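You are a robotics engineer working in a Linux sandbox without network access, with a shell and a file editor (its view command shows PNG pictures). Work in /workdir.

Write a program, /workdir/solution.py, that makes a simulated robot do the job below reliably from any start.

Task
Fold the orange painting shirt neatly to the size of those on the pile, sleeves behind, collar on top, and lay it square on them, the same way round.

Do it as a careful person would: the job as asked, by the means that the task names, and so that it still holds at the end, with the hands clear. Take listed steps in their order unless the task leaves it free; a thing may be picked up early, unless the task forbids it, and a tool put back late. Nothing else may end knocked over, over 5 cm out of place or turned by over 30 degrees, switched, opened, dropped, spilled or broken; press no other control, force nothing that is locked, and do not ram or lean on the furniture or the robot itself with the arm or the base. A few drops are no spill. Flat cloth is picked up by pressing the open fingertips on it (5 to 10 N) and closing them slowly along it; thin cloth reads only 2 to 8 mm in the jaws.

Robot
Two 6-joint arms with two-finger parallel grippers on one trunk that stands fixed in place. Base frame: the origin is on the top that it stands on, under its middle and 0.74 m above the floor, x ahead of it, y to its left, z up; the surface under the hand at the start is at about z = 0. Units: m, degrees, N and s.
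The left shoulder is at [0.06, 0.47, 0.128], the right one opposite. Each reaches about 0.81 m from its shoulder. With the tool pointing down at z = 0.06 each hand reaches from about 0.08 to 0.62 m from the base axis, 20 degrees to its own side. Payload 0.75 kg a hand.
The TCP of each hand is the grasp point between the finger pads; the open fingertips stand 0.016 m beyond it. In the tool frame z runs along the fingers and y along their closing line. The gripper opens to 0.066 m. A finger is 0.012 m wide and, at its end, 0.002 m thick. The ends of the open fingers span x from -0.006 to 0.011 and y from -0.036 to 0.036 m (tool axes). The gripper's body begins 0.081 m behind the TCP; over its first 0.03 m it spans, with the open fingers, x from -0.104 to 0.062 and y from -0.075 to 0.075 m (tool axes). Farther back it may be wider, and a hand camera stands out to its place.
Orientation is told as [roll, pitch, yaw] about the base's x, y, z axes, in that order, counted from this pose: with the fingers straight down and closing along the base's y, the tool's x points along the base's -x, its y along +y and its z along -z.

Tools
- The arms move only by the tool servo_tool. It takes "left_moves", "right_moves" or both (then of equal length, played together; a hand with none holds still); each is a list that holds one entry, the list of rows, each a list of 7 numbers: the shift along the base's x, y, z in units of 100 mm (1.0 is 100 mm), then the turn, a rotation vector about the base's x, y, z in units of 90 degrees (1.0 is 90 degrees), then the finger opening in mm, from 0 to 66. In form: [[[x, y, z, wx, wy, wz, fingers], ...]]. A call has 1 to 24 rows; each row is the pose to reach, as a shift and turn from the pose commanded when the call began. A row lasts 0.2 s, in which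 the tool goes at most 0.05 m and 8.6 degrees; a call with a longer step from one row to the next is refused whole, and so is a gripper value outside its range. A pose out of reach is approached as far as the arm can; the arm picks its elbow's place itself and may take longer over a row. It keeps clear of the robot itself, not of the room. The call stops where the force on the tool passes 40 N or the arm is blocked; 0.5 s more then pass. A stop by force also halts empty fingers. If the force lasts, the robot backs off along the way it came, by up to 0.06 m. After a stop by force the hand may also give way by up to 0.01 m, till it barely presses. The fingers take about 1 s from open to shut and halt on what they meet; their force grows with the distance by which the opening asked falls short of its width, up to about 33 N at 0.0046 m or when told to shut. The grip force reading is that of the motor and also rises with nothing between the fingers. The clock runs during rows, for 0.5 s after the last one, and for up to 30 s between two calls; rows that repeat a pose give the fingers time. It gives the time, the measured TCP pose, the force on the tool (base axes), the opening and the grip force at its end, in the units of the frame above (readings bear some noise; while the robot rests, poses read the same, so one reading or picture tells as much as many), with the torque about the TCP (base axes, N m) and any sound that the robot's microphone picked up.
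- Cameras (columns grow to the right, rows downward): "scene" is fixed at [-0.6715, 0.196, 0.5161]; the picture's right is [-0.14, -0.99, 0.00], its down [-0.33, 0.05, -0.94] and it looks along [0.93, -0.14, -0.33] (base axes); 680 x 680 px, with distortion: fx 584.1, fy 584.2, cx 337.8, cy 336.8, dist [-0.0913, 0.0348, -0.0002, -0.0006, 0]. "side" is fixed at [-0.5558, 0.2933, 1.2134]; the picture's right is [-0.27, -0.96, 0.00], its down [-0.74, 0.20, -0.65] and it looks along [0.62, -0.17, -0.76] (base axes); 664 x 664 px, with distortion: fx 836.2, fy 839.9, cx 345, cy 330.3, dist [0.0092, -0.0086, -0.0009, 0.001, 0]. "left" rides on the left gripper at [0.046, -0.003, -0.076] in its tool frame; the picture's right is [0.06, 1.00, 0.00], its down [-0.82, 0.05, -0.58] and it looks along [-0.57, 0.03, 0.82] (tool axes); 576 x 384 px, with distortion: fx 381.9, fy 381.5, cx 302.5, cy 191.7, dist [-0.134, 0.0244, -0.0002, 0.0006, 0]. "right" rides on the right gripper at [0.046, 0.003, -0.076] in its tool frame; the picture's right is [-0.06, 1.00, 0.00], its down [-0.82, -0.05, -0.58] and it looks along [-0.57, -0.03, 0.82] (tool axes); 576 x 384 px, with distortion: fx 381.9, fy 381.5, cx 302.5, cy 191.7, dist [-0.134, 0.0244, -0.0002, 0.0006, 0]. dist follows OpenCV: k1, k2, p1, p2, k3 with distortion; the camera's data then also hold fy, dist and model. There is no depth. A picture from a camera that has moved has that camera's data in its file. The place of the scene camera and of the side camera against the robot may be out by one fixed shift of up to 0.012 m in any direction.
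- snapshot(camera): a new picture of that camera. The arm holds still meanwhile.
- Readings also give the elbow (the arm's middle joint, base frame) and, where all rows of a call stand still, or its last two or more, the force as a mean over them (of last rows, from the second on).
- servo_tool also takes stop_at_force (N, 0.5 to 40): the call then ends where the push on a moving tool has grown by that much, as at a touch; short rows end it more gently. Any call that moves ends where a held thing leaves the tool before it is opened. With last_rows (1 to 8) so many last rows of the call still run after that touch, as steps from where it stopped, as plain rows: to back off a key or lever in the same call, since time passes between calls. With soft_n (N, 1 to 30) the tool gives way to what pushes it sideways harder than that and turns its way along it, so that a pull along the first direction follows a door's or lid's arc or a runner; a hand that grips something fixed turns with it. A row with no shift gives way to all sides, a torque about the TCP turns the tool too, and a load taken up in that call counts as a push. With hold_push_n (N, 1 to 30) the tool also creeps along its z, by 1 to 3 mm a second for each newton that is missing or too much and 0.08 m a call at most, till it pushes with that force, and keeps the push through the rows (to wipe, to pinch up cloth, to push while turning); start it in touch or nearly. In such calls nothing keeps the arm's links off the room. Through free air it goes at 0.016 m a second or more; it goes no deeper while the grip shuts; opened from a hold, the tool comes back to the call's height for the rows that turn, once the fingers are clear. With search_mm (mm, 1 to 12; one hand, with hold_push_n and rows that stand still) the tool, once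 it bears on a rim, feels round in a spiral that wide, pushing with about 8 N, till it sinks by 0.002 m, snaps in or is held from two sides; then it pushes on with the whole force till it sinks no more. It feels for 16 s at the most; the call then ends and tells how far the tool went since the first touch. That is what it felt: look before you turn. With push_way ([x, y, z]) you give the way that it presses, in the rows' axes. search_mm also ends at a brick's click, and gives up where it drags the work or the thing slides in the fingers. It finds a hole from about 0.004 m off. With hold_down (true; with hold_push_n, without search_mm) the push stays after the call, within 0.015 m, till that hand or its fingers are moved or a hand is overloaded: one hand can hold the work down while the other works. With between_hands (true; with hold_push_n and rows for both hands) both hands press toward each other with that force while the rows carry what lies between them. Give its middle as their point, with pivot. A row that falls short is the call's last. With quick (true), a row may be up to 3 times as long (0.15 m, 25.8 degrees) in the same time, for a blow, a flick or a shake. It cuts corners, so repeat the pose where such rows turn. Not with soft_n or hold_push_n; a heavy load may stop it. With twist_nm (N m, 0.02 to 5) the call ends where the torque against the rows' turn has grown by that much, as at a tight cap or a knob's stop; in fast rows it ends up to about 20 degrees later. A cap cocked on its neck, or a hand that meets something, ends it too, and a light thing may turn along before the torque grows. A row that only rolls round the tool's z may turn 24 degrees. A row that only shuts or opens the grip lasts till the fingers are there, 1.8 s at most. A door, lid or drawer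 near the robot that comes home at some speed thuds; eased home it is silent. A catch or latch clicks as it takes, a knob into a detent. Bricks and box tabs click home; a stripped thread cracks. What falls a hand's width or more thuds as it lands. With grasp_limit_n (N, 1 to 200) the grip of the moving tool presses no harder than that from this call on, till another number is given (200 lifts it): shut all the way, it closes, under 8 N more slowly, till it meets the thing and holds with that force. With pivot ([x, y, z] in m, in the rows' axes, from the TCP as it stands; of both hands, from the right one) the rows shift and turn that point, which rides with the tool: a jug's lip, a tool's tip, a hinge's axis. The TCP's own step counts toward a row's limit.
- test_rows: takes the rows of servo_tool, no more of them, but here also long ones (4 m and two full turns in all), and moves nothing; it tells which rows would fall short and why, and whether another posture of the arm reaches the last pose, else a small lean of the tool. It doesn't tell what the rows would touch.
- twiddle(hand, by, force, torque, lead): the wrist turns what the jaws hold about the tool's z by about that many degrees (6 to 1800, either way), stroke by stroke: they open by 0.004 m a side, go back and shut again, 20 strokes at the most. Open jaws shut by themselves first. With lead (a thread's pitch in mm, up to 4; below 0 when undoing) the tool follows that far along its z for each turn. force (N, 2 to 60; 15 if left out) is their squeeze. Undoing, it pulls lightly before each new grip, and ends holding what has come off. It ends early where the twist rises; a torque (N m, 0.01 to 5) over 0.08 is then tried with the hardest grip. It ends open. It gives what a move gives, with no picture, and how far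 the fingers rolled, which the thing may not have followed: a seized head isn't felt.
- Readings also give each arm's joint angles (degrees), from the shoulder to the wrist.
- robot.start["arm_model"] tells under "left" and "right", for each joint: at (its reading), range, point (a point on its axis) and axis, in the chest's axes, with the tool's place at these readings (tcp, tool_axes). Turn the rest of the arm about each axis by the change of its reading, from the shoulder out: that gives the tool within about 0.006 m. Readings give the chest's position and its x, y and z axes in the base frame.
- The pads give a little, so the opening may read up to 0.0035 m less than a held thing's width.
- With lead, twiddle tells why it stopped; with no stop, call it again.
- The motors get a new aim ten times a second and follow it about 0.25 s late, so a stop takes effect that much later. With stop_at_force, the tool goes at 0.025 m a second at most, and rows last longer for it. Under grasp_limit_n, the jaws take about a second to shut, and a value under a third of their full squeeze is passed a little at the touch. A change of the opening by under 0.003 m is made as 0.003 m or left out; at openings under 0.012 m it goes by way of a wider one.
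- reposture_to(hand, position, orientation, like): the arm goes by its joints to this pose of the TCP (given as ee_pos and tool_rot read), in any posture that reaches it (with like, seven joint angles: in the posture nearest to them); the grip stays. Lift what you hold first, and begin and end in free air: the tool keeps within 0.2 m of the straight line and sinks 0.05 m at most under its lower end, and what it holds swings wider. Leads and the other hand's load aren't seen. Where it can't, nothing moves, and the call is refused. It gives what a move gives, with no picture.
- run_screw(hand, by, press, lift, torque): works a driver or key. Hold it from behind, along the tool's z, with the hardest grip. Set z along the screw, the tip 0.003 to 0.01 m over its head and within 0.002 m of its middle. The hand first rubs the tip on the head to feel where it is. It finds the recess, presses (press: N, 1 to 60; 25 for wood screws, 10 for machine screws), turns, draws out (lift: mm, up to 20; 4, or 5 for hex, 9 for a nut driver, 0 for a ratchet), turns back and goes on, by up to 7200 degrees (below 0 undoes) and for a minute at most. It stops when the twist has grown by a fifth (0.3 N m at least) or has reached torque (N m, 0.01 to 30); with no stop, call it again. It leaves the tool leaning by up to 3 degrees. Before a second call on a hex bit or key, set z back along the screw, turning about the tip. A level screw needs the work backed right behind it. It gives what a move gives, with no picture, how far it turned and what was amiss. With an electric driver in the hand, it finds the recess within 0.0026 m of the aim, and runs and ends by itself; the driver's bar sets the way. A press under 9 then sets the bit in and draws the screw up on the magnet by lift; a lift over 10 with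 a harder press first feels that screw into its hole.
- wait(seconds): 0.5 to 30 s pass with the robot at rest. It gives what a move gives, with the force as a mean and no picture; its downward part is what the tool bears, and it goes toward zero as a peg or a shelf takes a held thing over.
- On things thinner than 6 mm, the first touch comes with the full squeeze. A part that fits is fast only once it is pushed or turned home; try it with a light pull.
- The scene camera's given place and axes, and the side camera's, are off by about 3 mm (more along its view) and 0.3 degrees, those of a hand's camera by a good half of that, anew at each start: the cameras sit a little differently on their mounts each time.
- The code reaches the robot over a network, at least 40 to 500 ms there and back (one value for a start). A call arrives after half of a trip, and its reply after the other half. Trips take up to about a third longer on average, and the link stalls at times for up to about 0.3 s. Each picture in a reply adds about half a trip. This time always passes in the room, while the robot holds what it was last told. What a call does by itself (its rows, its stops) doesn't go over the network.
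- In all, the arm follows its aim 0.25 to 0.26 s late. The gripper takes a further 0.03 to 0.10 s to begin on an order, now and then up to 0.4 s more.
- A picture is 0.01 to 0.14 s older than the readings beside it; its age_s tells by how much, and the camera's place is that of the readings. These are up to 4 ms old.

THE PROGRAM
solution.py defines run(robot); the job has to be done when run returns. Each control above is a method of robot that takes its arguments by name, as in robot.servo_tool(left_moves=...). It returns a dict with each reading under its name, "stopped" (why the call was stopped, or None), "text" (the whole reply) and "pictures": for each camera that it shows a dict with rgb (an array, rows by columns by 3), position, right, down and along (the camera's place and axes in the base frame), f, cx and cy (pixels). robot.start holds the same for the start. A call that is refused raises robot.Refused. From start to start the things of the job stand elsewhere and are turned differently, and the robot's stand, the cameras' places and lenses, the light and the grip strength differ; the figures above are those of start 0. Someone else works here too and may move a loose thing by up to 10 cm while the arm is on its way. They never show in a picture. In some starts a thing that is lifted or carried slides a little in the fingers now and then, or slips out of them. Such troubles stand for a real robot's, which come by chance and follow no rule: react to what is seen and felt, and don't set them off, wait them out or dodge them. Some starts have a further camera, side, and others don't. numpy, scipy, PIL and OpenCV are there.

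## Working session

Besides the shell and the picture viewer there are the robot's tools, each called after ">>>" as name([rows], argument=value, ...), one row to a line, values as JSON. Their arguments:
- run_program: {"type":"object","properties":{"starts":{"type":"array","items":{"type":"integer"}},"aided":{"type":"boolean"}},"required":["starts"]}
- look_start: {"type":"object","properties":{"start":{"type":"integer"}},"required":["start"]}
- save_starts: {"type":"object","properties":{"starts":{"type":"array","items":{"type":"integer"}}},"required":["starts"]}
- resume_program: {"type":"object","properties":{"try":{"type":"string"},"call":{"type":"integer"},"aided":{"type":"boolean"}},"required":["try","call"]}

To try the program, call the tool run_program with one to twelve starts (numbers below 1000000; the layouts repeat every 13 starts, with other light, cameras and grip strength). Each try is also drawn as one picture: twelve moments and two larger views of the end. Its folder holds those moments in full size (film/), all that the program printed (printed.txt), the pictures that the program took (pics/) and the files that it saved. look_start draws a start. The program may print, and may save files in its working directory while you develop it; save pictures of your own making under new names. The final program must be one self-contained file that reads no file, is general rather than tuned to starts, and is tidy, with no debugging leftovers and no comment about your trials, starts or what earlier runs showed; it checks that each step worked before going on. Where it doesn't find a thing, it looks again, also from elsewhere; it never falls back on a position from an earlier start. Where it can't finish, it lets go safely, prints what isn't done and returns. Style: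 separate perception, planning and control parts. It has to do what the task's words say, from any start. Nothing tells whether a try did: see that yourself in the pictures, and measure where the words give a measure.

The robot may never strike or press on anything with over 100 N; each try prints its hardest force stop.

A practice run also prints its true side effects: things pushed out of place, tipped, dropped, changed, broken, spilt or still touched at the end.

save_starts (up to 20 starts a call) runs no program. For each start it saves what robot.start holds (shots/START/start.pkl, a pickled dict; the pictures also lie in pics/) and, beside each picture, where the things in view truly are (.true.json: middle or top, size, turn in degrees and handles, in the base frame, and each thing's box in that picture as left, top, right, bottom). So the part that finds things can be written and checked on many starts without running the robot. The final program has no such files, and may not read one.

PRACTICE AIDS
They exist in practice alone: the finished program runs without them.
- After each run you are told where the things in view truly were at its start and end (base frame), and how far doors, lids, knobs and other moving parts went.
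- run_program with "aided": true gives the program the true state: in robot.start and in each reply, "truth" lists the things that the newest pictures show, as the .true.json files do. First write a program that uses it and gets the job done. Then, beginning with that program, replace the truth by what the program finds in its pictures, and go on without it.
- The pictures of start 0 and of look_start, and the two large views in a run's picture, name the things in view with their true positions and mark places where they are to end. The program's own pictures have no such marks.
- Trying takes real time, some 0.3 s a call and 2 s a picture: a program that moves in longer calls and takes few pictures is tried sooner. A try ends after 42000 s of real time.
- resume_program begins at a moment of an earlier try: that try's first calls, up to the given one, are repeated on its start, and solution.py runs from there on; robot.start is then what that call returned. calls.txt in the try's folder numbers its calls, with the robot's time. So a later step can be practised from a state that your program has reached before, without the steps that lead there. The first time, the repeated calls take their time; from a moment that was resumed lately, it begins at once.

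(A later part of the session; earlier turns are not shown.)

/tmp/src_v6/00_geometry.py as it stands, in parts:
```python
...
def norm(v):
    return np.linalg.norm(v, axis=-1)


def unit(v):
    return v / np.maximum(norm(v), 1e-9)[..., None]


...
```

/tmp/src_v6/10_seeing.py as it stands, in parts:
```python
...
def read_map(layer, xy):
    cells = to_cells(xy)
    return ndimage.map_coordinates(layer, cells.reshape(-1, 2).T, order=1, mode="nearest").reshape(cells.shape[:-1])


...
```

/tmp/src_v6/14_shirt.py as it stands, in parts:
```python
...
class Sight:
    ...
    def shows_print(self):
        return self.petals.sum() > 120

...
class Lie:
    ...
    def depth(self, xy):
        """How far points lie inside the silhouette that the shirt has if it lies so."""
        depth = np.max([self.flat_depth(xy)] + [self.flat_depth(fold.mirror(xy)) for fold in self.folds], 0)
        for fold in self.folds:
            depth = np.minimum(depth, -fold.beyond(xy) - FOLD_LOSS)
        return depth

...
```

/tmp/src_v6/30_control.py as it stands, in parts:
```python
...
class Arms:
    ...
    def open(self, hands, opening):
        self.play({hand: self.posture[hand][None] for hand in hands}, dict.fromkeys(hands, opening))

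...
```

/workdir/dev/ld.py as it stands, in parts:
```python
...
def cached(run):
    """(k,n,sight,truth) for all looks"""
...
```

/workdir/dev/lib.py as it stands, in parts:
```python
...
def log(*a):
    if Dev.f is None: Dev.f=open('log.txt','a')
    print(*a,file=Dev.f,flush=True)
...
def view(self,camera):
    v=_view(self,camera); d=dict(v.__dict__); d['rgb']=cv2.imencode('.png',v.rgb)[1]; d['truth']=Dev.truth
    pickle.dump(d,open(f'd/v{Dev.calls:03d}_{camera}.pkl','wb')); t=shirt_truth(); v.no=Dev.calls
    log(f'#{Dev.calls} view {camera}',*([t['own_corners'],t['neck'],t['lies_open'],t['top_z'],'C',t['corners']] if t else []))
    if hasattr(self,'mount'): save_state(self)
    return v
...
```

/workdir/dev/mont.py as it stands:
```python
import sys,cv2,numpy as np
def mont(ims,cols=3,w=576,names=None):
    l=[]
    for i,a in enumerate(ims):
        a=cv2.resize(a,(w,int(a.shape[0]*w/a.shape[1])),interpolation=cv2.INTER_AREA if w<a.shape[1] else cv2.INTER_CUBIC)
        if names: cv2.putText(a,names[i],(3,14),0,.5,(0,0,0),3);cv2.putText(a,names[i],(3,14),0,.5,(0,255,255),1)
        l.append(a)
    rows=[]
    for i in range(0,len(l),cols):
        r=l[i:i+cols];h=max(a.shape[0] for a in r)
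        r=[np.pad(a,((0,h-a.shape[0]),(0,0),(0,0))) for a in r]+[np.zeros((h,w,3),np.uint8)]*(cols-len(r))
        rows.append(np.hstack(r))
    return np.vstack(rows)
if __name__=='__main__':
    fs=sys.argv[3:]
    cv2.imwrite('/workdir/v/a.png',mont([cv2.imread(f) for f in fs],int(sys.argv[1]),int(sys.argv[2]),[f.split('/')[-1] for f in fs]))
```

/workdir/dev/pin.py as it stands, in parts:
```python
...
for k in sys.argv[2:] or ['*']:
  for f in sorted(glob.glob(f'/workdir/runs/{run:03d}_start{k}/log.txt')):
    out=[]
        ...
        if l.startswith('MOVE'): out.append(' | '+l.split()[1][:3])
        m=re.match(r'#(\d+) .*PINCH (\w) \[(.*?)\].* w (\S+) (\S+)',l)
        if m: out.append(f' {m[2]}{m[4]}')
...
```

View /workdir/v/a.png

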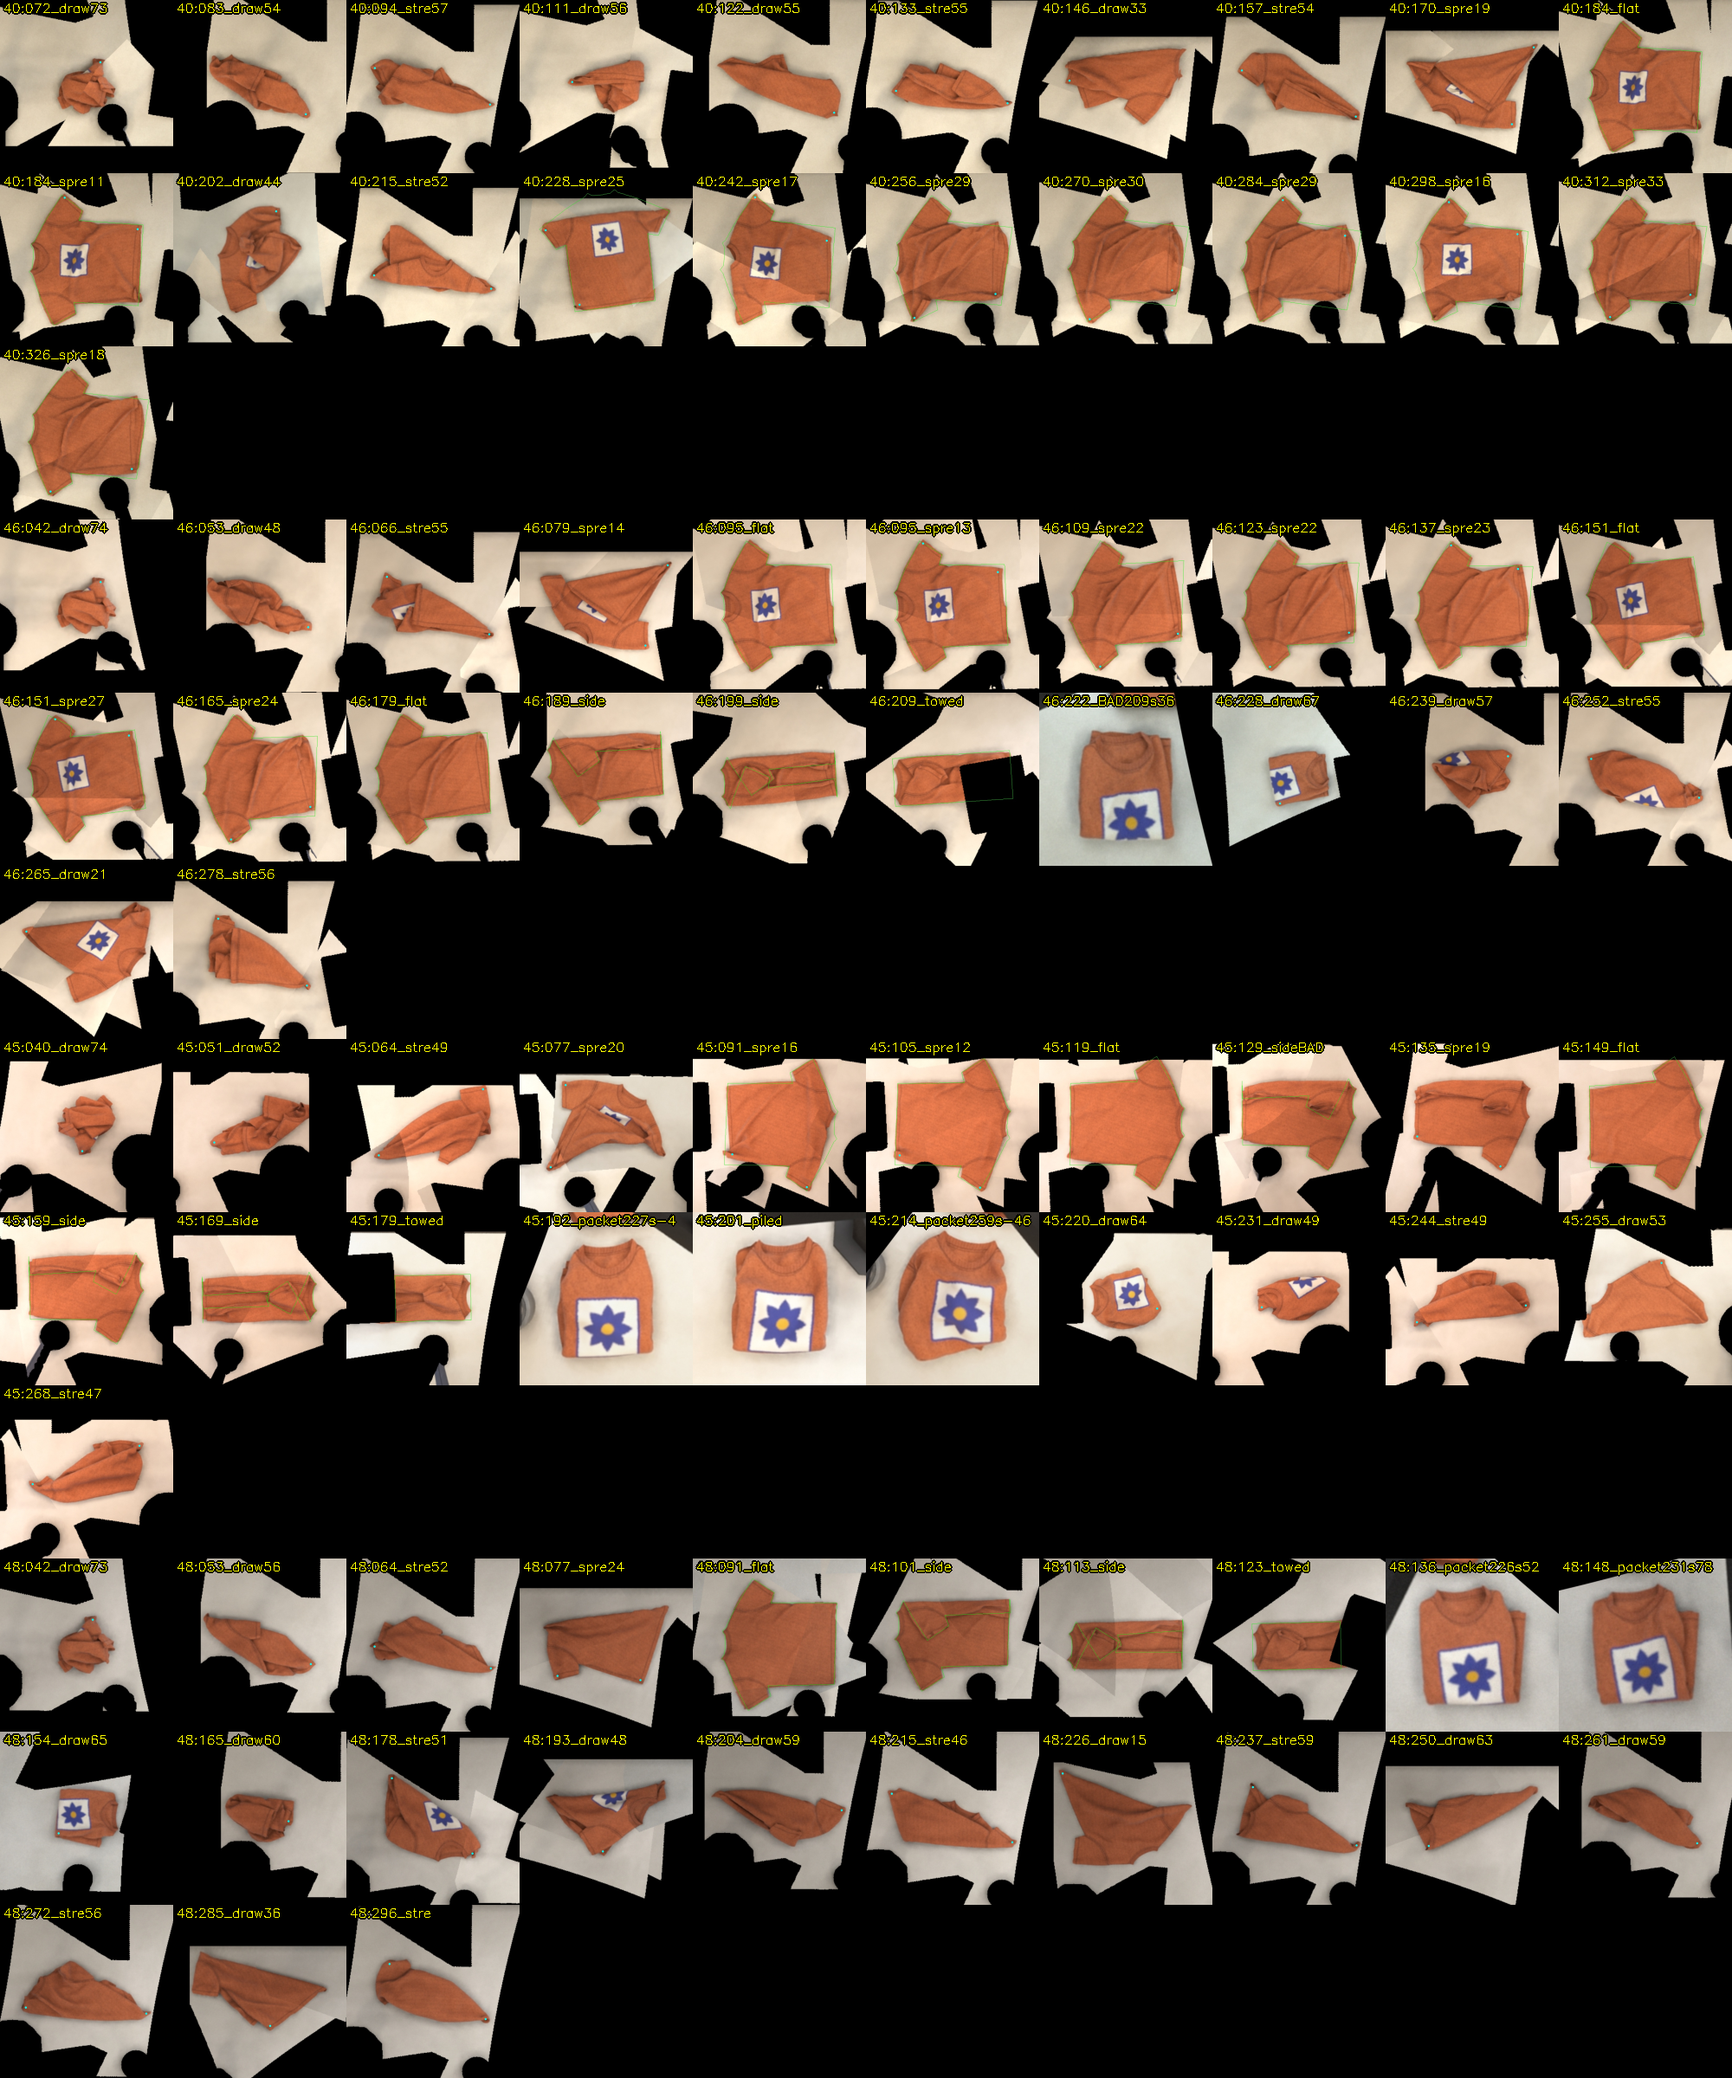

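```bash
cd /workdir && grep -v "view \|blocked" runs/020_start45/log.txt | sed -n '75,150p' | cut -c1-150; echo; grep -v "view \|blocked" runs/016*/log.txt | head -50 | cut -c1-130
```

```text
#76 t=153.3 r=1883 l n=4q tip [0.102 0.126 0.455] err [-5.8 -5.8 -3.1] q [ 66  -4  52  29 108 138] F [0.8, -2.5, 3.4] w 65.7 0.0  
STATE opened misfit 32.3 lack 148 share 0.59 print 36 flanks [(20, 9), (50, 457), (54, 357)]
MOVE spreading 2.04 48 from [[0.406, 0.051, 0.0], [0.093, 0.108, 0.0]] to [[-0.032, -0.225, 0.012], [0.091, 0.077, 0.012]] (7,)
#78 t=158.9 r=1903 l n=10q tip [0.093 0.108 0.075] err [-2.  -0.1 -3. ] q [ 85   6 109   0  65  74] F [-0.4, -1.4, 1.7] w 31.7 0.1  
#78 t=158.9 r=1903 r n=10q tip [0.406 0.051 0.075] err [3.6 3.9 4.5] q [  67   60   24  -33   88 -104] F [-2.4, -4.0, 0.1] w 32.0 0.1  
#81 t=162.0 r=1921 r n=2 tip [0.406 0.051 0.004] err [3.5 0.6 6.3] q [  66   62   32  -28   80 -100] F [0.6, 1.1, 1.2] w 32.0 0.0  
#81 t=162.0 r=1921 l n=2 tip [0.093 0.108 0.004] err [ 0.  -1.9  3.6] q [ 85  14 115   0  52  74] F [-0.3, -1.3, 1.7] w 31.7 0.1  
#82 t=169.4 PINCH r [ 0.4108  0.0529 -0.0009] aim [0.4058 0.0509 0.004 ] F [-2.0, -4.3, 8.6] w 3.4 20.8 
#82 t=169.4 PINCH l [0.0934 0.1035 0.0034] aim [0.0929 0.1079 0.004 ] F [0.0, -2.3, 8.5] w 4.2 6.1 
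#83 t=174.3 r=2252 r n=21 tip [ 0.459 -0.209  0.479] err [ 1.1  3.8 -6.3] q [ 34   5  43   0  81 -65] F [-0.7, 0.6, -1.4] w 3.0 20.9  
#83 t=174.3 r=2252 l n=21 tip [0.415 0.093 0.388] err [ 0.2 -2.2  6.4] q [ 47  15  42   0  86 -35] F [-1.0, 1.8, -3.4] w 2.9 4.4  
#84 t=179.1 r=2326 r n=20 tip [ 0.328 -0.257  0.345] err [ 0.7  2.4 -5. ] q [ 37   0  64   3 112 -30] F [3.7, 2.8, 3.6] w 2.9 20.8  
#84 t=179.1 r=2326 l n=20 tip [0.356 0.054 0.249] err [-1.  -1.3  4.4] q [ 55  27  44   0  99 -57] F [1.3, -1.0, 1.5] w 2.5 3.5  
#85 t=184.3 r=2429 r n=20 tip [-0.052 -0.224  0.087] err [ 1.5  1.3 -6.4] q [114 -11 127   0  64  46] F [-1.0, 0.6, -2.5] w 25.9 0.0  
#85 t=184.3 r=2429 l n=20 tip [0.071 0.079 0.087] err [ 1.6 -1.1  2.5] q [ 82  -2 121  19  41 -42] F [-0.6, 0.2, -1.7] w 26.4 0.1  
held True
#86 t=186.8 r=2438 l n=8q tip [0.266 0.28  0.455] err [ 1.9 -0.8  2.3] q [  67  -14   62  -35  113 -136] F [1.1, 0.4, -2.9] w 66.0 0.0  
#86 t=186.8 r=2438 r n=8q tip [ 0.204 -0.401  0.342] err [-3.2  2.9 -6.1] q [ 25 -42 100   0 105  46] F [0.5, 0.4, -1.9] w 65.9 0.1  
#88 t=189.7 r=2445 l n=6q tip [0.208 0.402 0.343] err [ 1.1 -6.8  3.3] q [  25  -42  100    0  105 -136] F [0.4, -0.7, 2.6] w 66.0 0.1  
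#88 t=189.7 r=2445 r n=6q tip [ 0.307 -0.165  0.464] err [ 0.2 -1.6 -5.9] q [ 28  -3  58  45  95 144] F [-3.2, -1.8, -2.5] w 65.9 0.1  
#90 t=192.0 r=2451 r n=4q tip [ 0.259 -0.336  0.455] err [ 5.1  1.3 -5.7] q [ 11 -25  71  27 108 142] F [2.0, -0.1, 2.7] w 65.9 0.0  
STATE opened misfit 13.1 lack 37 share 0.91 print 0 flanks [(16, 12), (24, 15), (55, 444)]
MOVE spreading 1.54 50 from [[-0.04, -0.221, 0.0], [0.086, 0.064, 0.0]] to [[-0.032, -0.225, 0.012], [0.091, 0.077, 0.012]] (7,)
#92 t=197.9 r=2473 l n=12q tip [0.086 0.064 0.075] err [ 3.3 -2.9  5. ] q [ 79   2 118  22  41 -49] F [0.3, -0.7, 0.8] w 32.0 0.0  
#92 t=197.9 r=2473 r n=12q tip [-0.04  -0.221  0.075] err [ 2.2  2.7 -3.3] q [112 -10 129   0  62  45] F [-0.2, -0.2, 1.7] w 31.9 0.1  
#95 t=200.9 r=2488 r n=2 tip [-0.04  -0.221  0.004] err [1.1 1.  0. ] q [112  -1 135   0  46  45] F [-0.5, -0.5, 2.2] w 31.9 0.0  
#95 t=200.9 r=2488 l n=2 tip [0.086 0.064 0.004] err [-0.4 -0.6  0.9] q [ 79  11 123  30  29 -59] F [-0.2, 0.7, 4.3] w 31.9 0.1  
#96 t=204.7 PINCH r [-0.0365 -0.2191  0.0032] aim [-0.0399 -0.2207  0.004 ] F [0.5, 0.2, 8.2] w 2.5 21.1 
#96 t=204.7 PINCH l [0.0877 0.0605 0.0044] aim [0.0859 0.0639 0.004 ] F [0.8, -0.6, 8.1] w 2.9 20.7 
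#97 t=209.6 r=2670 r n=20 tip [ 0.297 -0.241  0.468] err [0.9 2.7 2.9] q [ 40 -13  58   6  99 -25] F [1.5, 0.9, 0.5] w 2.5 20.9  
#97 t=209.6 r=2670 l n=20 tip [0.412 0.033 0.379] err [ 0.   1.3 -2.3] q [ 51  18  43   0  75 -61] F [-0.2, 0.2, -1.9] w 2.9 20.7  
#98 t=214.3 r=2765 r n=19 tip [ 0.313 -0.255  0.334] err [ 4.5  3.  -0.1] q [ 39  -2  69   2 111 -28] F [3.8, 3.1, 3.3] w 2.3 20.9  
#98 t=214.3 r=2765 l n=19 tip [0.34  0.055 0.237] err [-1.2  1.7 -1.7] q [ 56  28  44   0 102 -56] F [-0.4, -0.2, 0.4] w 2.9 20.8  
#99 t=219.2 r=2863 r n=19 tip [-0.052 -0.224  0.087] err [ 2.1  1.6 -1.8] q [114 -11 127   0  64  46] F [-0.5, 0.3, -2.5] w 26.4 0.0  
#99 t=219.2 r=2863 l n=19 tip [0.071 0.079 0.087] err [-0.7 -0.3 -4.2] q [ 82  -2 121  19  41 -42] F [-0.3, -0.4, -3.0] w 25.7 0.0  
held True
#100 t=221.8 r=2909 l n=8q tip [0.266 0.28  0.455] err [ 3.  -0.8  0.5] q [  67  -14   62  -35  113 -136] F [-0.6, 0.0, -3.3] w 65.8 0.0  
#100 t=221.8 r=2909 r n=8q tip [ 0.204 -0.401  0.342] err [ 3.5 -3.8  0.1] q [ 25 -42 100   0 105  46] F [1.3, -0.4, -2.9] w 66.0 0.0  
#102 t=224.7 r=2958 l n=6q tip [0.208 0.402 0.343] err [-2.6  1.7 -0. ] q [  25  -42  100    0  105 -136] F [0.4, -1.0, 3.3] w 65.8 0.1  
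#102 t=224.7 r=2958 r n=6q tip [ 0.307 -0.165  0.464] err [2.  0.5 2.8] q [ 28  -3  58  45  95 144] F [-2.3, -2.0, -2.9] w 66.0 0.0  
#104 t=227.0 r=2994 r n=3q tip [ 0.178 -0.263  0.455] err [0.4 2.  2.2] q [ 31 -22  68  36 114 128] F [1.5, 0.5, 2.0] w 66.0 0.1  
STATE opened misfit 5.7 lack 16 share 0.98 print 0 flanks [(12, 9), (22, 12), (32, 74)]
MOVE spreading 1.07 50 from [[-0.044, -0.211, 0.0], [0.08, 0.096, 0.0]] to [[-0.032, -0.225, 0.012], [0.091, 0.077, 0.012]] (7,)
#106 t=232.5 r=3084 l n=10q tip [0.08  0.096 0.075] err [-1.9 -0.4 -4.9] q [ 81  -2 121  15  44 -40] F [-0.5, -0.1, 1.6] w 31.9 0.1  
#106 t=232.5 r=3084 r n=10q tip [-0.044 -0.211  0.075] err [ 3.2  1.5 -1.7] q [114 -11 129  -4  58  49] F [-0.4, 0.4, 1.4] w 32.0 0.0  
#109 t=235.8 r=3134 r n=2 tip [-0.044 -0.211  0.004] err [ 2.4 -0.7  0.9] q [114  -1 136  -5  42  50] F [-0.4, -0.1, 1.8] w 32.0 0.2  
#109 t=235.8 r=3134 l n=2 tip [0.08  0.096 0.004] err [0.6 0.  3.5] q [ 81   7 127  20  30 -46] F [-0.1, -0.1, 2.6] w 31.9 0.0  
#110 t=243.1 PINCH r [-0.0407 -0.2112  0.003 ] aim [-0.0439 -0.2105  0.004 ] F [-0.4, 0.5, 8.6] w 2.5 21.3 
#110 t=243.1 PINCH l [0.0811 0.0924 0.004 ] aim [0.08   0.0957 0.004 ] F [0.7, -0.9, 8.1] w 4.6 5.7 
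#111 t=248.0 r=3437 r n=21 tip [ 0.264 -0.241  0.447] err [3.5 0.5 0.8] q [ 45 -12  58   5 108 -21] F [-0.2, -0.1, -2.8] w 2.5 20.3  
#111 t=248.0 r=3437 l n=21 tip [0.384 0.054 0.362] err [ 1.8 -0.5  0.3] q [ 52  17  43   0  85 -60] F [1.2, -2.2, 0.1] w 3.9 3.9  
#112 t=252.8 r=3526 r n=20 tip [ 0.328 -0.257  0.345] err [1.8 0.4 0.2] q [ 37   0  64   3 112 -30] F [3.9, 1.9, 2.8] w 2.5 20.8  
#112 t=252.8 r=3526 l n=20 tip [0.356 0.054 0.249] err [-0.4  1.7  2.9] q [ 55  27  44   0  99 -57] F [-2.6, 1.5, -2.0] w 3.8 4.0  
#113 t=257.7 r=3624 r n=20 tip [-0.052 -0.224  0.087] err [ 1.9  0.2 -1.3] q [114 -11 127   0  64  46] F [0.4, 1.2, -2.4] w 26.5 0.1  
#113 t=257.7 r=3624 l n=20 tip [0.071 0.079 0.087] err [ 0.5 -2.   3.6] q [ 82  -2 121  19  41 -42] F [0.1, -0.4, -0.9] w 25.7 0.0  
held True
#114 t=260.3 r=3631 l n=8q tip [0.266 0.28  0.455] err [-1.9 -0.4  1. ] q [  67  -14   62  -35  113 -136] F [0.4, -0.3, -3.1] w 65.7 0.0  
#114 t=260.3 r=3631 r n=8q tip [ 0.204 -0.401  0.342] err [-0.7 -3.5  3.6] q [ 25 -42 100   0 105  46] F [0.7, 1.5, -2.7] w 66.0 0.2  
#116 t=263.0 r=3638 l n=6q tip [0.208 0.402 0.343] err [-0.3  2.1  1.5] q [  25  -42  100    0  105 -136] F [1.3, -0.3, 3.7] w 65.7 0.0  
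#116 t=263.0 r=3638 r n=6q tip [ 0.307 -0.165  0.464] err [1.8 1.2 1.3] q [ 28  -3  58  45  95 144] F [-1.3, -1.0, -2.4] w 66.0 0.1  
#118 t=265.2 r=3645 r n=3q tip [ 0.178 -0.263  0.455] err [ 0.3 -0.7  3.3] q [ 31 -22  68  36 114 128] F [1.3, 1.2, 3.7] w 66.0 0.0  
LIE flat misfit 5.4 lack 24 [0.203  0.0933] 271 strain [-0.008  0.006  0.027] folds 0 print 0
halfwidths []
MOVE side_fold 0.02 17 from [[0.433, -0.237, 0.0], [0.336, 0.074, 0.0]] to [[0.199, -0.245, 0.018], [0.266, 0.072, 0.014]] (7,)
#120 t=269.4 r=3656 l n=11q tip [0.336 0.074 0.075] err [-2.4  1.6  4.6] q [ 55  28  76   0  76 -33] F [-2.6, 3.5, -0.8] w 31.7 0.1  
#120 t=269.4 r=3656 r n=11q tip [ 0.433 -0.237  0.075] err [ 1.6 -5.3  2.1] q [ 32  20  90   0  71 -60] F [-0.5, 1.6, 2.2] w 32.0 0.1  
#123 t=272.4 r=3667 r n=2 tip [ 0.433 -0.237  0.004] err [0.9 1.  3.1] q [ 32  25  95   0  59 -60] F [0.6, 0.6, 1.3] w 32.0 0.1  
#123 t=272.4 r=3667 l n=2 tip [0.336 0.074 0.004] err [-2.8  0.1  2.2] q [ 55  33  82   0  65 -33] F [1.3, -1.6, 1.1] w 31.7 0.1  
#124 t=279.8 PINCH r [ 0.434  -0.2345 -0.0004] aim [ 0.4326 -0.2368  0.004 ] F [-0.5, 0.6, 8.7] w 2.9 5.5 
#124 t=279.8 PINCH l [0.3316 0.0727 0.002 ] aim [0.3362 0.0742 0.004 ] F [-1.7, 0.1, 8.4] w 4.6 4.5 
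#125 t=284.1 r=3946 r n=16 tip [ 0.169 -0.246  0.093] err [-1.5 -1.5 -2.6] q [ 64 -15 130   0  66 -28] F [-0.6, 0.4, -1.4] w 22.4 0.0  
#125 t=284.1 r=3946 l n=16 tip [0.236 0.071 0.089] err [-3.7  3.  -4. ] q [ 66  18  89   0  73 -22] F [0.8, -0.9, -2.4] w 22.0 0.1  
held True
#126 t=287.4 r=3968 l n=10q tip [0.205 0.403 0.341] err [-1.5  1.7 -1.6] q [ 25 -42 100   0 105 -22] F [0.5, -1.0, 1.7] w 65.7 0.0  
#126 t=287.4 r=3968 r n=10q tip [ 0.102 -0.125  0.455] err [ 2.  -0.9  0.7] q [ 66  -4  51  29 108 138] F [-1.8, -2.6, -5.5] w 66.0 0.1  
#128 t=289.7 r=3974 r n=4q tip [0.248 0.017 0.335] err [3.9 0.2 5.7] q [ 60  17  51  22  85 140] F [-2.6, -5.4, -4.3] w 66.0 0.0  

#130 t=263.8 r=8 l n=8q tip [0.265 0.274 0.455] err [ 0.1  0.9 -1.2] q [  60  -20   67  -23  104 -154] F [-0.3, 1.4, -3.6] w 65.6 
#130 t=263.8 r=8 r n=8q tip [ 0.208 -0.401  0.342] err [-4.2 -3.   3.5] q [  25  -42  100    0  105 -165] F [1.0, 1.6, 2.8] w 65.6
#132 t=266.3 r=13 l n=6q tip [0.208 0.402 0.342] err [-1.6 -0.7 -0.9] q [  25  -42  100    0  105 -154] F [0.9, -1.5, 2.5] w 65.6 
#132 t=266.3 r=13 r n=6q tip [ 0.134 -0.167  0.464] err [ 0.1 -0.3  1.7] q [  96  -29   83  -30   79 -153] F [0.2, -2.1, -2.4] w 6
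STRIP [0.2117 0.1142] -90.2467880505912 0.43100000000000066 0.1917816787278075
MOVE towing 0.06 14 from [[0.279, 0.099, 0.0], [0.144, 0.103, 0.0]] to [[0.28, 0.273, 0.063], [0.144, 0.277, 0.063]] (7,)
#134 t=269.8 r=19 l n=10q tip [0.279 0.099 0.075] err [-1.3  1.7  2. ] q [55 23 85  9 79 52] F [-2.2, 3.2, 0.2] w 31.4 0.1  
#134 t=269.8 r=19 r n=10q tip [0.144 0.103 0.075] err [-0.3 -2.8  8.2] q [ 86  53  31 -11  95 -95] F [0.0, -1.7, -0.5] w 31.4 0.0 
#137 t=272.5 r=28 l n=2 tip [0.279 0.099 0.004] err [ 0.7 -1.7  3.2] q [55 28 91 10 68 50] F [0.1, 0.6, 2.8] w 31.4 0.0  
#137 t=272.5 r=28 r n=2 tip [0.144 0.103 0.004] err [0.9 1.8 6. ] q [ 86  54  44 -12  82 -92] F [-0.4, 0.5, 3.4] w 31.7 0.2  
#138 t=279.7 PINCH l [0.2787 0.095  0.0061] aim [0.2795 0.0989 0.004 ] F [0.0, -0.7, 8.4] w 4.2 3.7 
#138 t=279.7 PINCH r [0.1467 0.105  0.008 ] aim [0.1437 0.1025 0.004 ] F [-0.1, -3.1, 8.4] w 2.9 28.3 
#139 t=284.1 r=189 l n=18 tip [0.28  0.293 0.138] err [ 1.8 -0.  -1.9] q [ 34  -6 111   6  84  32] F [0.0, 0.0, -2.2] w 22.1 0.0  
#139 t=284.1 r=189 r n=18 tip [0.145 0.297 0.138] err [ 1.3  1.  -8.8] q [ 87  55  40 -33  23 -70] F [-0.2, 7.0, -1.0] w 21.8 0.0 
held True
#140 t=286.8 r=194 l n=8q tip [0.204 0.402 0.341] err [-0.4  0.7  1. ] q [ 25 -42 100   0 105  32] F [1.2, 0.1, -3.3] w 65.6 0.1  
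#140 t=286.8 r=194 r n=8q tip [ 0.212 -0.035  0.463] err [-0.6  3.8 -2.3] q [  89   12   38  -42   95 -126] F [0.9, 1.8, -0.6] w 6
STRIP [0.2012 0.1468] -92.43054298822948 0.2765000000000005 0.19283948758812647
MOVE collar_fold 0.09 26 from [[0.263, -0.104, 0.0], [0.118, -0.098, 0.0]] to [[0.284, 0.098, 0.03], [0.139, 0.099, 0.03]] (7,)
#142 t=292.1 r=203 l n=15q tip [ 0.118 -0.098  0.075] err [-1.6 -1.2  5.1] q [ 85  51  35  -1  94 -98] F [0.0, 6.2, -0.9] w 31.7 0
#142 t=292.1 r=203 r n=15q tip [ 0.263 -0.104  0.075] err [1.9 1.7 2.3] q [56 20 90 10 76 55] F [-2.8, -3.6, -0.9] w 32.0 0.1  
#145 t=294.8 r=211 r n=2 tip [ 0.263 -0.104  0.004] err [0.  0.9 3. ] q [56 26 96 11 65 53] F [0.5, 0.7, 2.8] w 32.0 0.1  
#145 t=294.8 r=211 l n=2 tip [ 0.118 -0.098  0.004] err [-1.  -1.8  5.2] q [ 85  52  47  -2  81 -97] F [0.2, -0.4, 1.8] w 31.7 0.0
#146 t=298.4 PINCH r [ 0.2622 -0.1011  0.0055] aim [ 0.2631 -0.1041  0.004 ] F [-0.5, 1.0, 9.3] w 4.5 28.3 
#146 t=298.4 PINCH l [ 0.1182 -0.1013  0.007 ] aim [ 0.1184 -0.0979  0.004 ] F [0.0, -1.0, 12.7] w 2.2 27.7 
#147 t=302.9 r=342 r n=19 tip [ 0.283 -0.166  0.126] err [-0.8 -0.2  0.8] q [49 11 94  9 84 47] F [-2.3, -3.0, -1.5] w 4.2 28.0  
#147 t=302.9 r=342 l n=19 tip [ 0.138 -0.165  0.126] err [-1.3 -2.1 -6.9] q [ 86  44  43  -8  69 -95] F [1.0, -8.4, 1.4] w 1.9 28.
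#148 t=307.4 r=410 r n=18 tip [0.284 0.128 0.105] err [ 0.9  0.4 -2.6] q [65 45 44 13 68 63] F [1.2, 2.6, -1.3] w 22.1 0.0  
#148 t=307.4 r=410 l n=18 tip [0.139 0.129 0.105] err [-0.2 -2.1 -5.4] q [ 81   1 110  -7  68 -97] F [0.2, 0.0, -2.2] w 22.1 0.0  
held True
#149 t=310.2 r=417 l n=10q tip [0.266 0.279 0.455] err [ 0.5 -0.5 -2.5] q [  67  -14   62  -35  112 -136] F [-0.6, 0.8, -2.1] w 65
#149 t=310.2 r=417 r n=10q tip [ 0.205 -0.401  0.342] err [-0.5 -1.7 -0.9] q [ 25 -42 100   0 105  63] F [0.5, 0.5, 2.3] w 65.6 0.
#151 t=312.5 r=422 l n=5q tip [ 0.265 -0.006  0.335] err [-2.8 -2.3 -0.6] q [  79   23   40  -30   96 -133] F [-0.7, 4.1, -3.4] w 
PACKET [[ 0.1938  0.0224]
 [-0.0332 -0.0112]] 98.18035939321317 0.22950000000000048 0.16070376240315426
MOVE carrying 0.17 30 from [[0.142, 0.073, 0.004], [0.278, 0.093, 0.004]] to [[0.182, 0.192, 0.065], [0.174, 0.329, 0.065]] (7,)
#153 t=317.4 r=430 l n=14q tip [0.278 0.093 0.079] err [ 0.3 -1.2 -1.4] q [ 61  44  52  -1 115 -24] F [1.0, 0.2, 1.6] w 44.2 0.1  
#153 t=317.4 r=430 r n=14q tip [0.142 0.073 0.079] err [ 2.2 -0.3  2.3] q [ 86  41  54 -11  83 -11] F [-0.9, -6.9, -1.2] w 44.5 0.
#156 t=320.1 r=438 r n=2 tip [0.142 0.073 0.008] err [-0.7  0.3  4.7] q [ 86  44  62 -12  72  -9] F [0.0, 1.6, 2.6] w 44.5 0.0  
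#156 t=320.1 r=438 l n=2 tip [0.278 0.093 0.008] err [ 0.8 -2.3  4.2] q [ 61  48  59  -1 105 -24] F [-0.1, -1.6, 6.4] w 43.8 0.1  
#157 t=327.3 PINCH r [0.1472 0.0751 0.0095] aim [0.1422 0.0735 0.008 ] F [0.2, -2.9, 8.2] w 8.3 24.4 
#157 t=327.3 PINCH l [0.2761 0.0909 0.0099] aim [0.2775 0.0929 0.008 ] F [-2.5, 1.5, 8.4] w 7.4 12.3 
#158 t=332.2 r=727 r n=19 tip [0.291 0.153 0.247] err [-0.1 -1.6  0.1] q [ 72  34  44  -7  57 -83] F [-0.5, -2.2, -1.4] w 7.7 23.3
#158 t=332.2 r=727 l n=19 tip [0.342 0.277 0.247] err [-0.2 -5.2  0.4] q [ 27   3  81  12 105   6] F [2.8, -2.9, 1.2] w 4.5 28.4  
#159 t=336.9 r=823 r n=19 tip [0.183 0.172 0.14 ] err [-0.5 -0.5 -8.9] q [  80   41   48   -3   60 -101] F [0.2, 0.1, -1.1] w 26.2
#159 t=336.9 r=823 l n=19 tip [0.173 0.349 0.14 ] err [ 2.  -1.3  0.3] q [ 21 -24 132  20  91  19] F [0.2, -0.2, -2.1] w 26.2 0.0 
held True
#160 t=340.0 r=831 l n=11q tip [0.247 0.264 0.455] err [ 1.4 -0.2  3.1] q [ 21 -11  59  40 118 121] F [-2.5, 0.7, -4.1] w 65.9 0.1
#160 t=340.0 r=831 r n=11q tip [ 0.207 -0.403  0.343] err [-0.6 -3.  -3.8] q [  25  -42  100    0  105 -101] F [0.2, 1.1, 1.4] w 6
TOP (array([0.0266, 0.0029]), np.float64(-1.69229680673158), (np.float64(0.08799999999999997), np.float64(0.17400000000000002)))
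```

```bash
cd /workdir/dev && cat > roll.py <<'E'
from ld import *
import re,ast
for run in map(int,sys.argv[1:]):
    L={}
    for k,n,s,t in cached(run): L.setdefault(k,[]).append((n,s.cloth is not None and (s.outline,s.depth.astype(np.float16),s.shows_print()),t))
    for k in L:
        ev=[];call=0
        for l in open(f'/workdir/runs/{run:03d}_start{k}/log.txt'):
            m=re.match(r'#(\d+)',l)
            if m: call=int(m[1])
            if l.startswith('MOVE'):
                m=re.match(r'MOVE (\S+) .* from (\[\[.*?\]\]) to (\[\[.*?\]\])',l); ev.append(dict(n=call,name=m[1],a=np.array(ast.literal_eval(m[2])),b=np.array(ast.literal_eval(m[3])),p=[]))
            m=re.match(r'#(\d+) .*PINCH (\w) \[(.*?)\].* w (\S+) (\S+)',l)
            if m: ev[-1]['p'].append((np.array(m[3].split(),float),float(m[4])))
        for e in ev:
            if e['name']!='spreading' or len(e['p'])<2: continue
            pre=[x for x in L[k] if x[0]<=e['n']][-1]; post=[x for x in L[k] if x[0]>e['n']]
            if not post or not pre[2] or not post[0][2] or not post[0][1]: continue
            post=post[0]; g=e['a'][1,:2]; p,w=min(e['p'],key=lambda x:norm(x[0][:2]-g))
            C=np.array(pre[2]['own_corners'])[:2]; i=np.argmin(norm(C[:,:2]-g)); u=unit(C[1-i,:2]-C[i,:2])
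            D=np.array(post[2]['own_corners'])[:2]; v=unit(D[1-i,:2]-D[i,:2])
            def edge(dep,p,u):
                st=np.arange(-.03,.12,.001); ins=read_map(dep.astype(float),p-st[:,None]*u)>0
                return st[ins].max() if ins.any() else np.nan
            ax=unit(e['b'][0,:2]-e['b'][1,:2])
            print(k,e['n'],'up' if pre[1][2] else 'dn','->','up' if post[1][2] else 'dn',f'inset {1e3*edge(pre[1][1],p[:2],u):.0f} z {1e3*p[2]:.1f} seam dist {1e3*(p[:2]-C[i,:2])@u:.0f} w {w} | hemlen {1e3*norm(C[0,:2]-C[1,:2]):.0f}->{1e3*norm(D[0,:2]-D[1,:2]):.0f} near z {1e3*D[i,2]:.0f} far z {1e3*D[1-i,2]:.0f} rel {1e3*(D[i,:2]-e["b"][1,:2])@v:.0f}')
E
./py roll.py 20
```

```text
39 173 up -> dn inset 16 z 3.0 seam dist 12 w 4.1 | hemlen 293->273 near z 6 far z 2 rel -11
39 197 dn -> up inset 18 z 3.2 seam dist 10 w 3.2 | hemlen 273->276 near z 16 far z 2 rel -20
39 211 up -> dn inset 15 z 1.6 seam dist 1 w 3.6 | hemlen 276->259 near z 9 far z 5 rel 19
40 170 dn -> up inset 13 z 2.4 seam dist 8 w 2.9 | hemlen 270->273 near z 14 far z 2 rel -6
40 184 up -> dn inset 18 z 3.1 seam dist 15 w 4.6 | hemlen 273->156 near z 54 far z 16 rel -218
40 228 up -> up inset 12 z 3.4 seam dist 13 w 1.9 | hemlen 289->198 near z 2 far z 4 rel -1
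40 242 up -> dn inset 25 z 2.2 seam dist -7 w 3.8 | hemlen 198->231 near z 4 far z 3 rel 13
40 256 dn -> dn inset 24 z 3.0 seam dist -13 w 4.3 | hemlen 231->226 near z 12 far z 2 rel 12
40 270 dn -> dn inset 24 z 2.0 seam dist -7 w 3.6 | hemlen 226->221 near z 15 far z 3 rel 2
40 284 dn -> up inset 44 z 2.6 seam dist 16 w 2.4 | hemlen 221->204 near z 19 far z 2 rel 4
40 298 up -> dn inset 21 z 2.9 seam dist -11 w 4.3 | hemlen 204->228 near z 4 far z 9 rel 16
40 312 dn -> dn inset 23 z 2.7 seam dist -26 w 4.6 | hemlen 228->231 near z 4 far z 2 rel 23
41 75 up -> up inset 14 z 4.1 seam dist 12 w 2.5 | hemlen 288->305 near z 8 far z 2 rel -4
41 89 up -> dn inset 20 z 4.3 seam dist 21 w 3.8 | hemlen 305->278 near z 21 far z 9 rel -19
42 77 dn -> dn inset 16 z 4.2 seam dist -12 w 3.3 | hemlen 274->267 near z 10 far z 10 rel -15
42 91 dn -> dn inset 18 z 3.1 seam dist 6 w 2.2 | hemlen 267->282 near z 14 far z 8 rel -16
42 222 up -> up inset 17 z 3.8 seam dist 7 w 3.3 | hemlen 283->284 near z 15 far z 2 rel -11
42 236 up -> dn inset 14 z 4.0 seam dist 4 w 4.8 | hemlen 284->262 near z 11 far z 6 rel -5
43 85 up -> up inset 22 z 4.5 seam dist 0 w 3.1 | hemlen 269->280 near z 10 far z 3 rel -10
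43 99 up -> dn inset 16 z 3.2 seam dist 18 w 4.0 | hemlen 280->247 near z 14 far z 14 rel 8
43 113 dn -> dn inset 18 z 4.5 seam dist -9 w 4.7 | hemlen 247->279 near z 3 far z 2 rel -21
43 127 dn -> up inset 30 z 2.3 seam dist 56 w 2.2 | hemlen 279->196 near z 5 far z 24 rel 35
43 139 up -> up inset 17 z 2.9 seam dist -30 w 3.4 | hemlen 196->171 near z 3 far z 9 rel 41
43 153 up -> up inset 9 z 3.1 seam dist -39 w 1.9 | hemlen 171->146 near z 4 far z 17 rel 54
43 167 up -> up inset 16 z 3.6 seam dist -56 w 2.5 | hemlen 146->133 near z 4 far z 17 rel 61
43 181 up -> up inset 13 z 3.9 seam dist -59 w 4.7 | hemlen 133->190 near z 4 far z 7 rel 42
43 195 up -> dn inset 22 z 3.2 seam dist 24 w 2.8 | hemlen 190->124 near z 28 far z 5 rel -12
43 209 dn -> dn inset 13 z 3.9 seam dist 36 w 3.1 | hemlen 124->127 near z 2 far z 2 rel -12
43 223 dn -> dn inset 24 z 3.4 seam dist -27 w 4.7 | hemlen 127->156 near z 16 far z 2 rel 61
43 237 dn -> up inset 15 z 3.8 seam dist -59 w 3.7 | hemlen 156->182 near z 4 far z 17 rel 53
43 251 up -> dn inset 52 z 2.5 seam dist 1 w 2.2 | hemlen 182->249 near z 18 far z 4 rel 14
44 85 dn -> dn inset 38 z 4.8 seam dist 13 w 3.1 | hemlen 112->245 near z 20 far z 12 rel -11
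44 145 dn -> up inset 18 z 1.9 seam dist 11 w 3.1 | hemlen 293->231 near z 19 far z 3 rel -23
44 159 up -> dn inset 25 z 3.8 seam dist 22 w 3.1 | hemlen 231->223 near z 19 far z 2 rel -16
44 173 dn -> dn inset 22 z 3.2 seam dist 4 w 4.4 | hemlen 223->218 near z 19 far z 4 rel -19
44 185 dn -> dn inset 21 z 3.1 seam dist 18 w 4.8 | hemlen 218->257 near z 4 far z 2 rel -21
44 197 dn -> up inset 20 z 3.9 seam dist -5 w 4.8 | hemlen 257->269 near z 5 far z 3 rel -11
44 211 up -> dn inset 24 z 4.0 seam dist 8 w 4.1 | hemlen 269->212 near z 7 far z 2 rel -15
44 223 dn -> dn inset 17 z 3.4 seam dist -2 w 4.1 | hemlen 212->268 near z 22 far z 4 rel -7
44 237 dn -> dn inset 21 z 3.4 seam dist 7 w 5.4 | hemlen 268->259 near z 20 far z 4 rel -13
45 77 dn -> dn inset 19 z 3.4 seam dist 13 w 4.2 | hemlen 272->246 near z 17 far z 2 rel -5
45 91 dn -> dn inset 20 z 4.4 seam dist 2 w 2.9 | hemlen 246->279 near z 2 far z 2 rel -30
45 105 dn -> dn inset 24 z 4.0 seam dist 20 w 4.6 | hemlen 279->252 near z 2 far z 2 rel -7
45 135 dn -> dn inset 16 z 2.8 seam dist 17 w 3.2 | hemlen 167->234 near z 2 far z 3 rel -7
46 79 dn -> up inset 15 z -3.5 seam dist -2 w 2.6 | hemlen 274->242 near z 6 far z 2 rel -23
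46 95 up -> dn inset 21 z -1.3 seam dist -22 w 3.0 | hemlen 242->236 near z 7 far z 2 rel 14
46 109 dn -> dn inset 17 z -0.3 seam dist -18 w 3.0 | hemlen 236->231 near z 4 far z 2 rel 9
46 123 dn -> dn inset 20 z 0.0 seam dist -5 w 4.3 | hemlen 231->233 near z 13 far z 3 rel -4
46 137 dn -> up inset 17 z -1.8 seam dist -18 w 4.0 | hemlen 233->242 near z 6 far z 2 rel 10
46 151 up -> dn inset 20 z -1.6 seam dist -17 w 3.3 | hemlen 242->222 near z 4 far z 2 rel 31
46 165 dn -> dn inset 15 z 0.3 seam dist -26 w 3.6 | hemlen 222->257 near z 4 far z 2 rel 11
48 77 dn -> dn inset 18 z 2.3 seam dist 7 w 2.7 | hemlen 295->306 near z 11 far z 2 rel -8
49 163 dn -> dn inset 16 z 2.5 seam dist -5 w 5.1 | hemlen 280->246 near z 21 far z 2 rel -17
49 177 dn -> dn inset 16 z 2.9 seam dist 12 w 3.3 | hemlen 246->280 near z 22 far z 2 rel -10
49 313 dn -> up inset 11 z 2.1 seam dist 14 w 3.6 | hemlen 288->267 near z 6 far z 9 rel -13
49 327 up -> dn inset 20 z 2.9 seam dist 15 w 3.0 | hemlen 267->278 near z 18 far z 2 rel -6
49 341 dn -> dn inset 15 z 2.8 seam dist -2 w 3.0 | hemlen 278->299 near z 17 far z 2 rel -30
50 73 dn -> up inset 18 z -0.1 seam dist 6 w 3.4 | hemlen 280->229 near z 23 far z 2 rel -34
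50 87 up -> dn inset 22 z 1.0 seam dist 7 w 4.5 | hemlen 229->242 near z 4 far z 2 rel -4
50 101 dn -> dn inset 20 z 1.4 seam dist -5 w 4.5 | hemlen 242->296 near z 5 far z 2 rel -12
50 210 up -> dn inset 45 z 3.3 seam dist -156 w 4.5 | hemlen 90->122 near z 20 far z 3 rel 188
51 73 dn -> up inset 11 z -0.4 seam dist -9 w 2.7 | hemlen 269->186 near z 7 far z 2 rel -56
```

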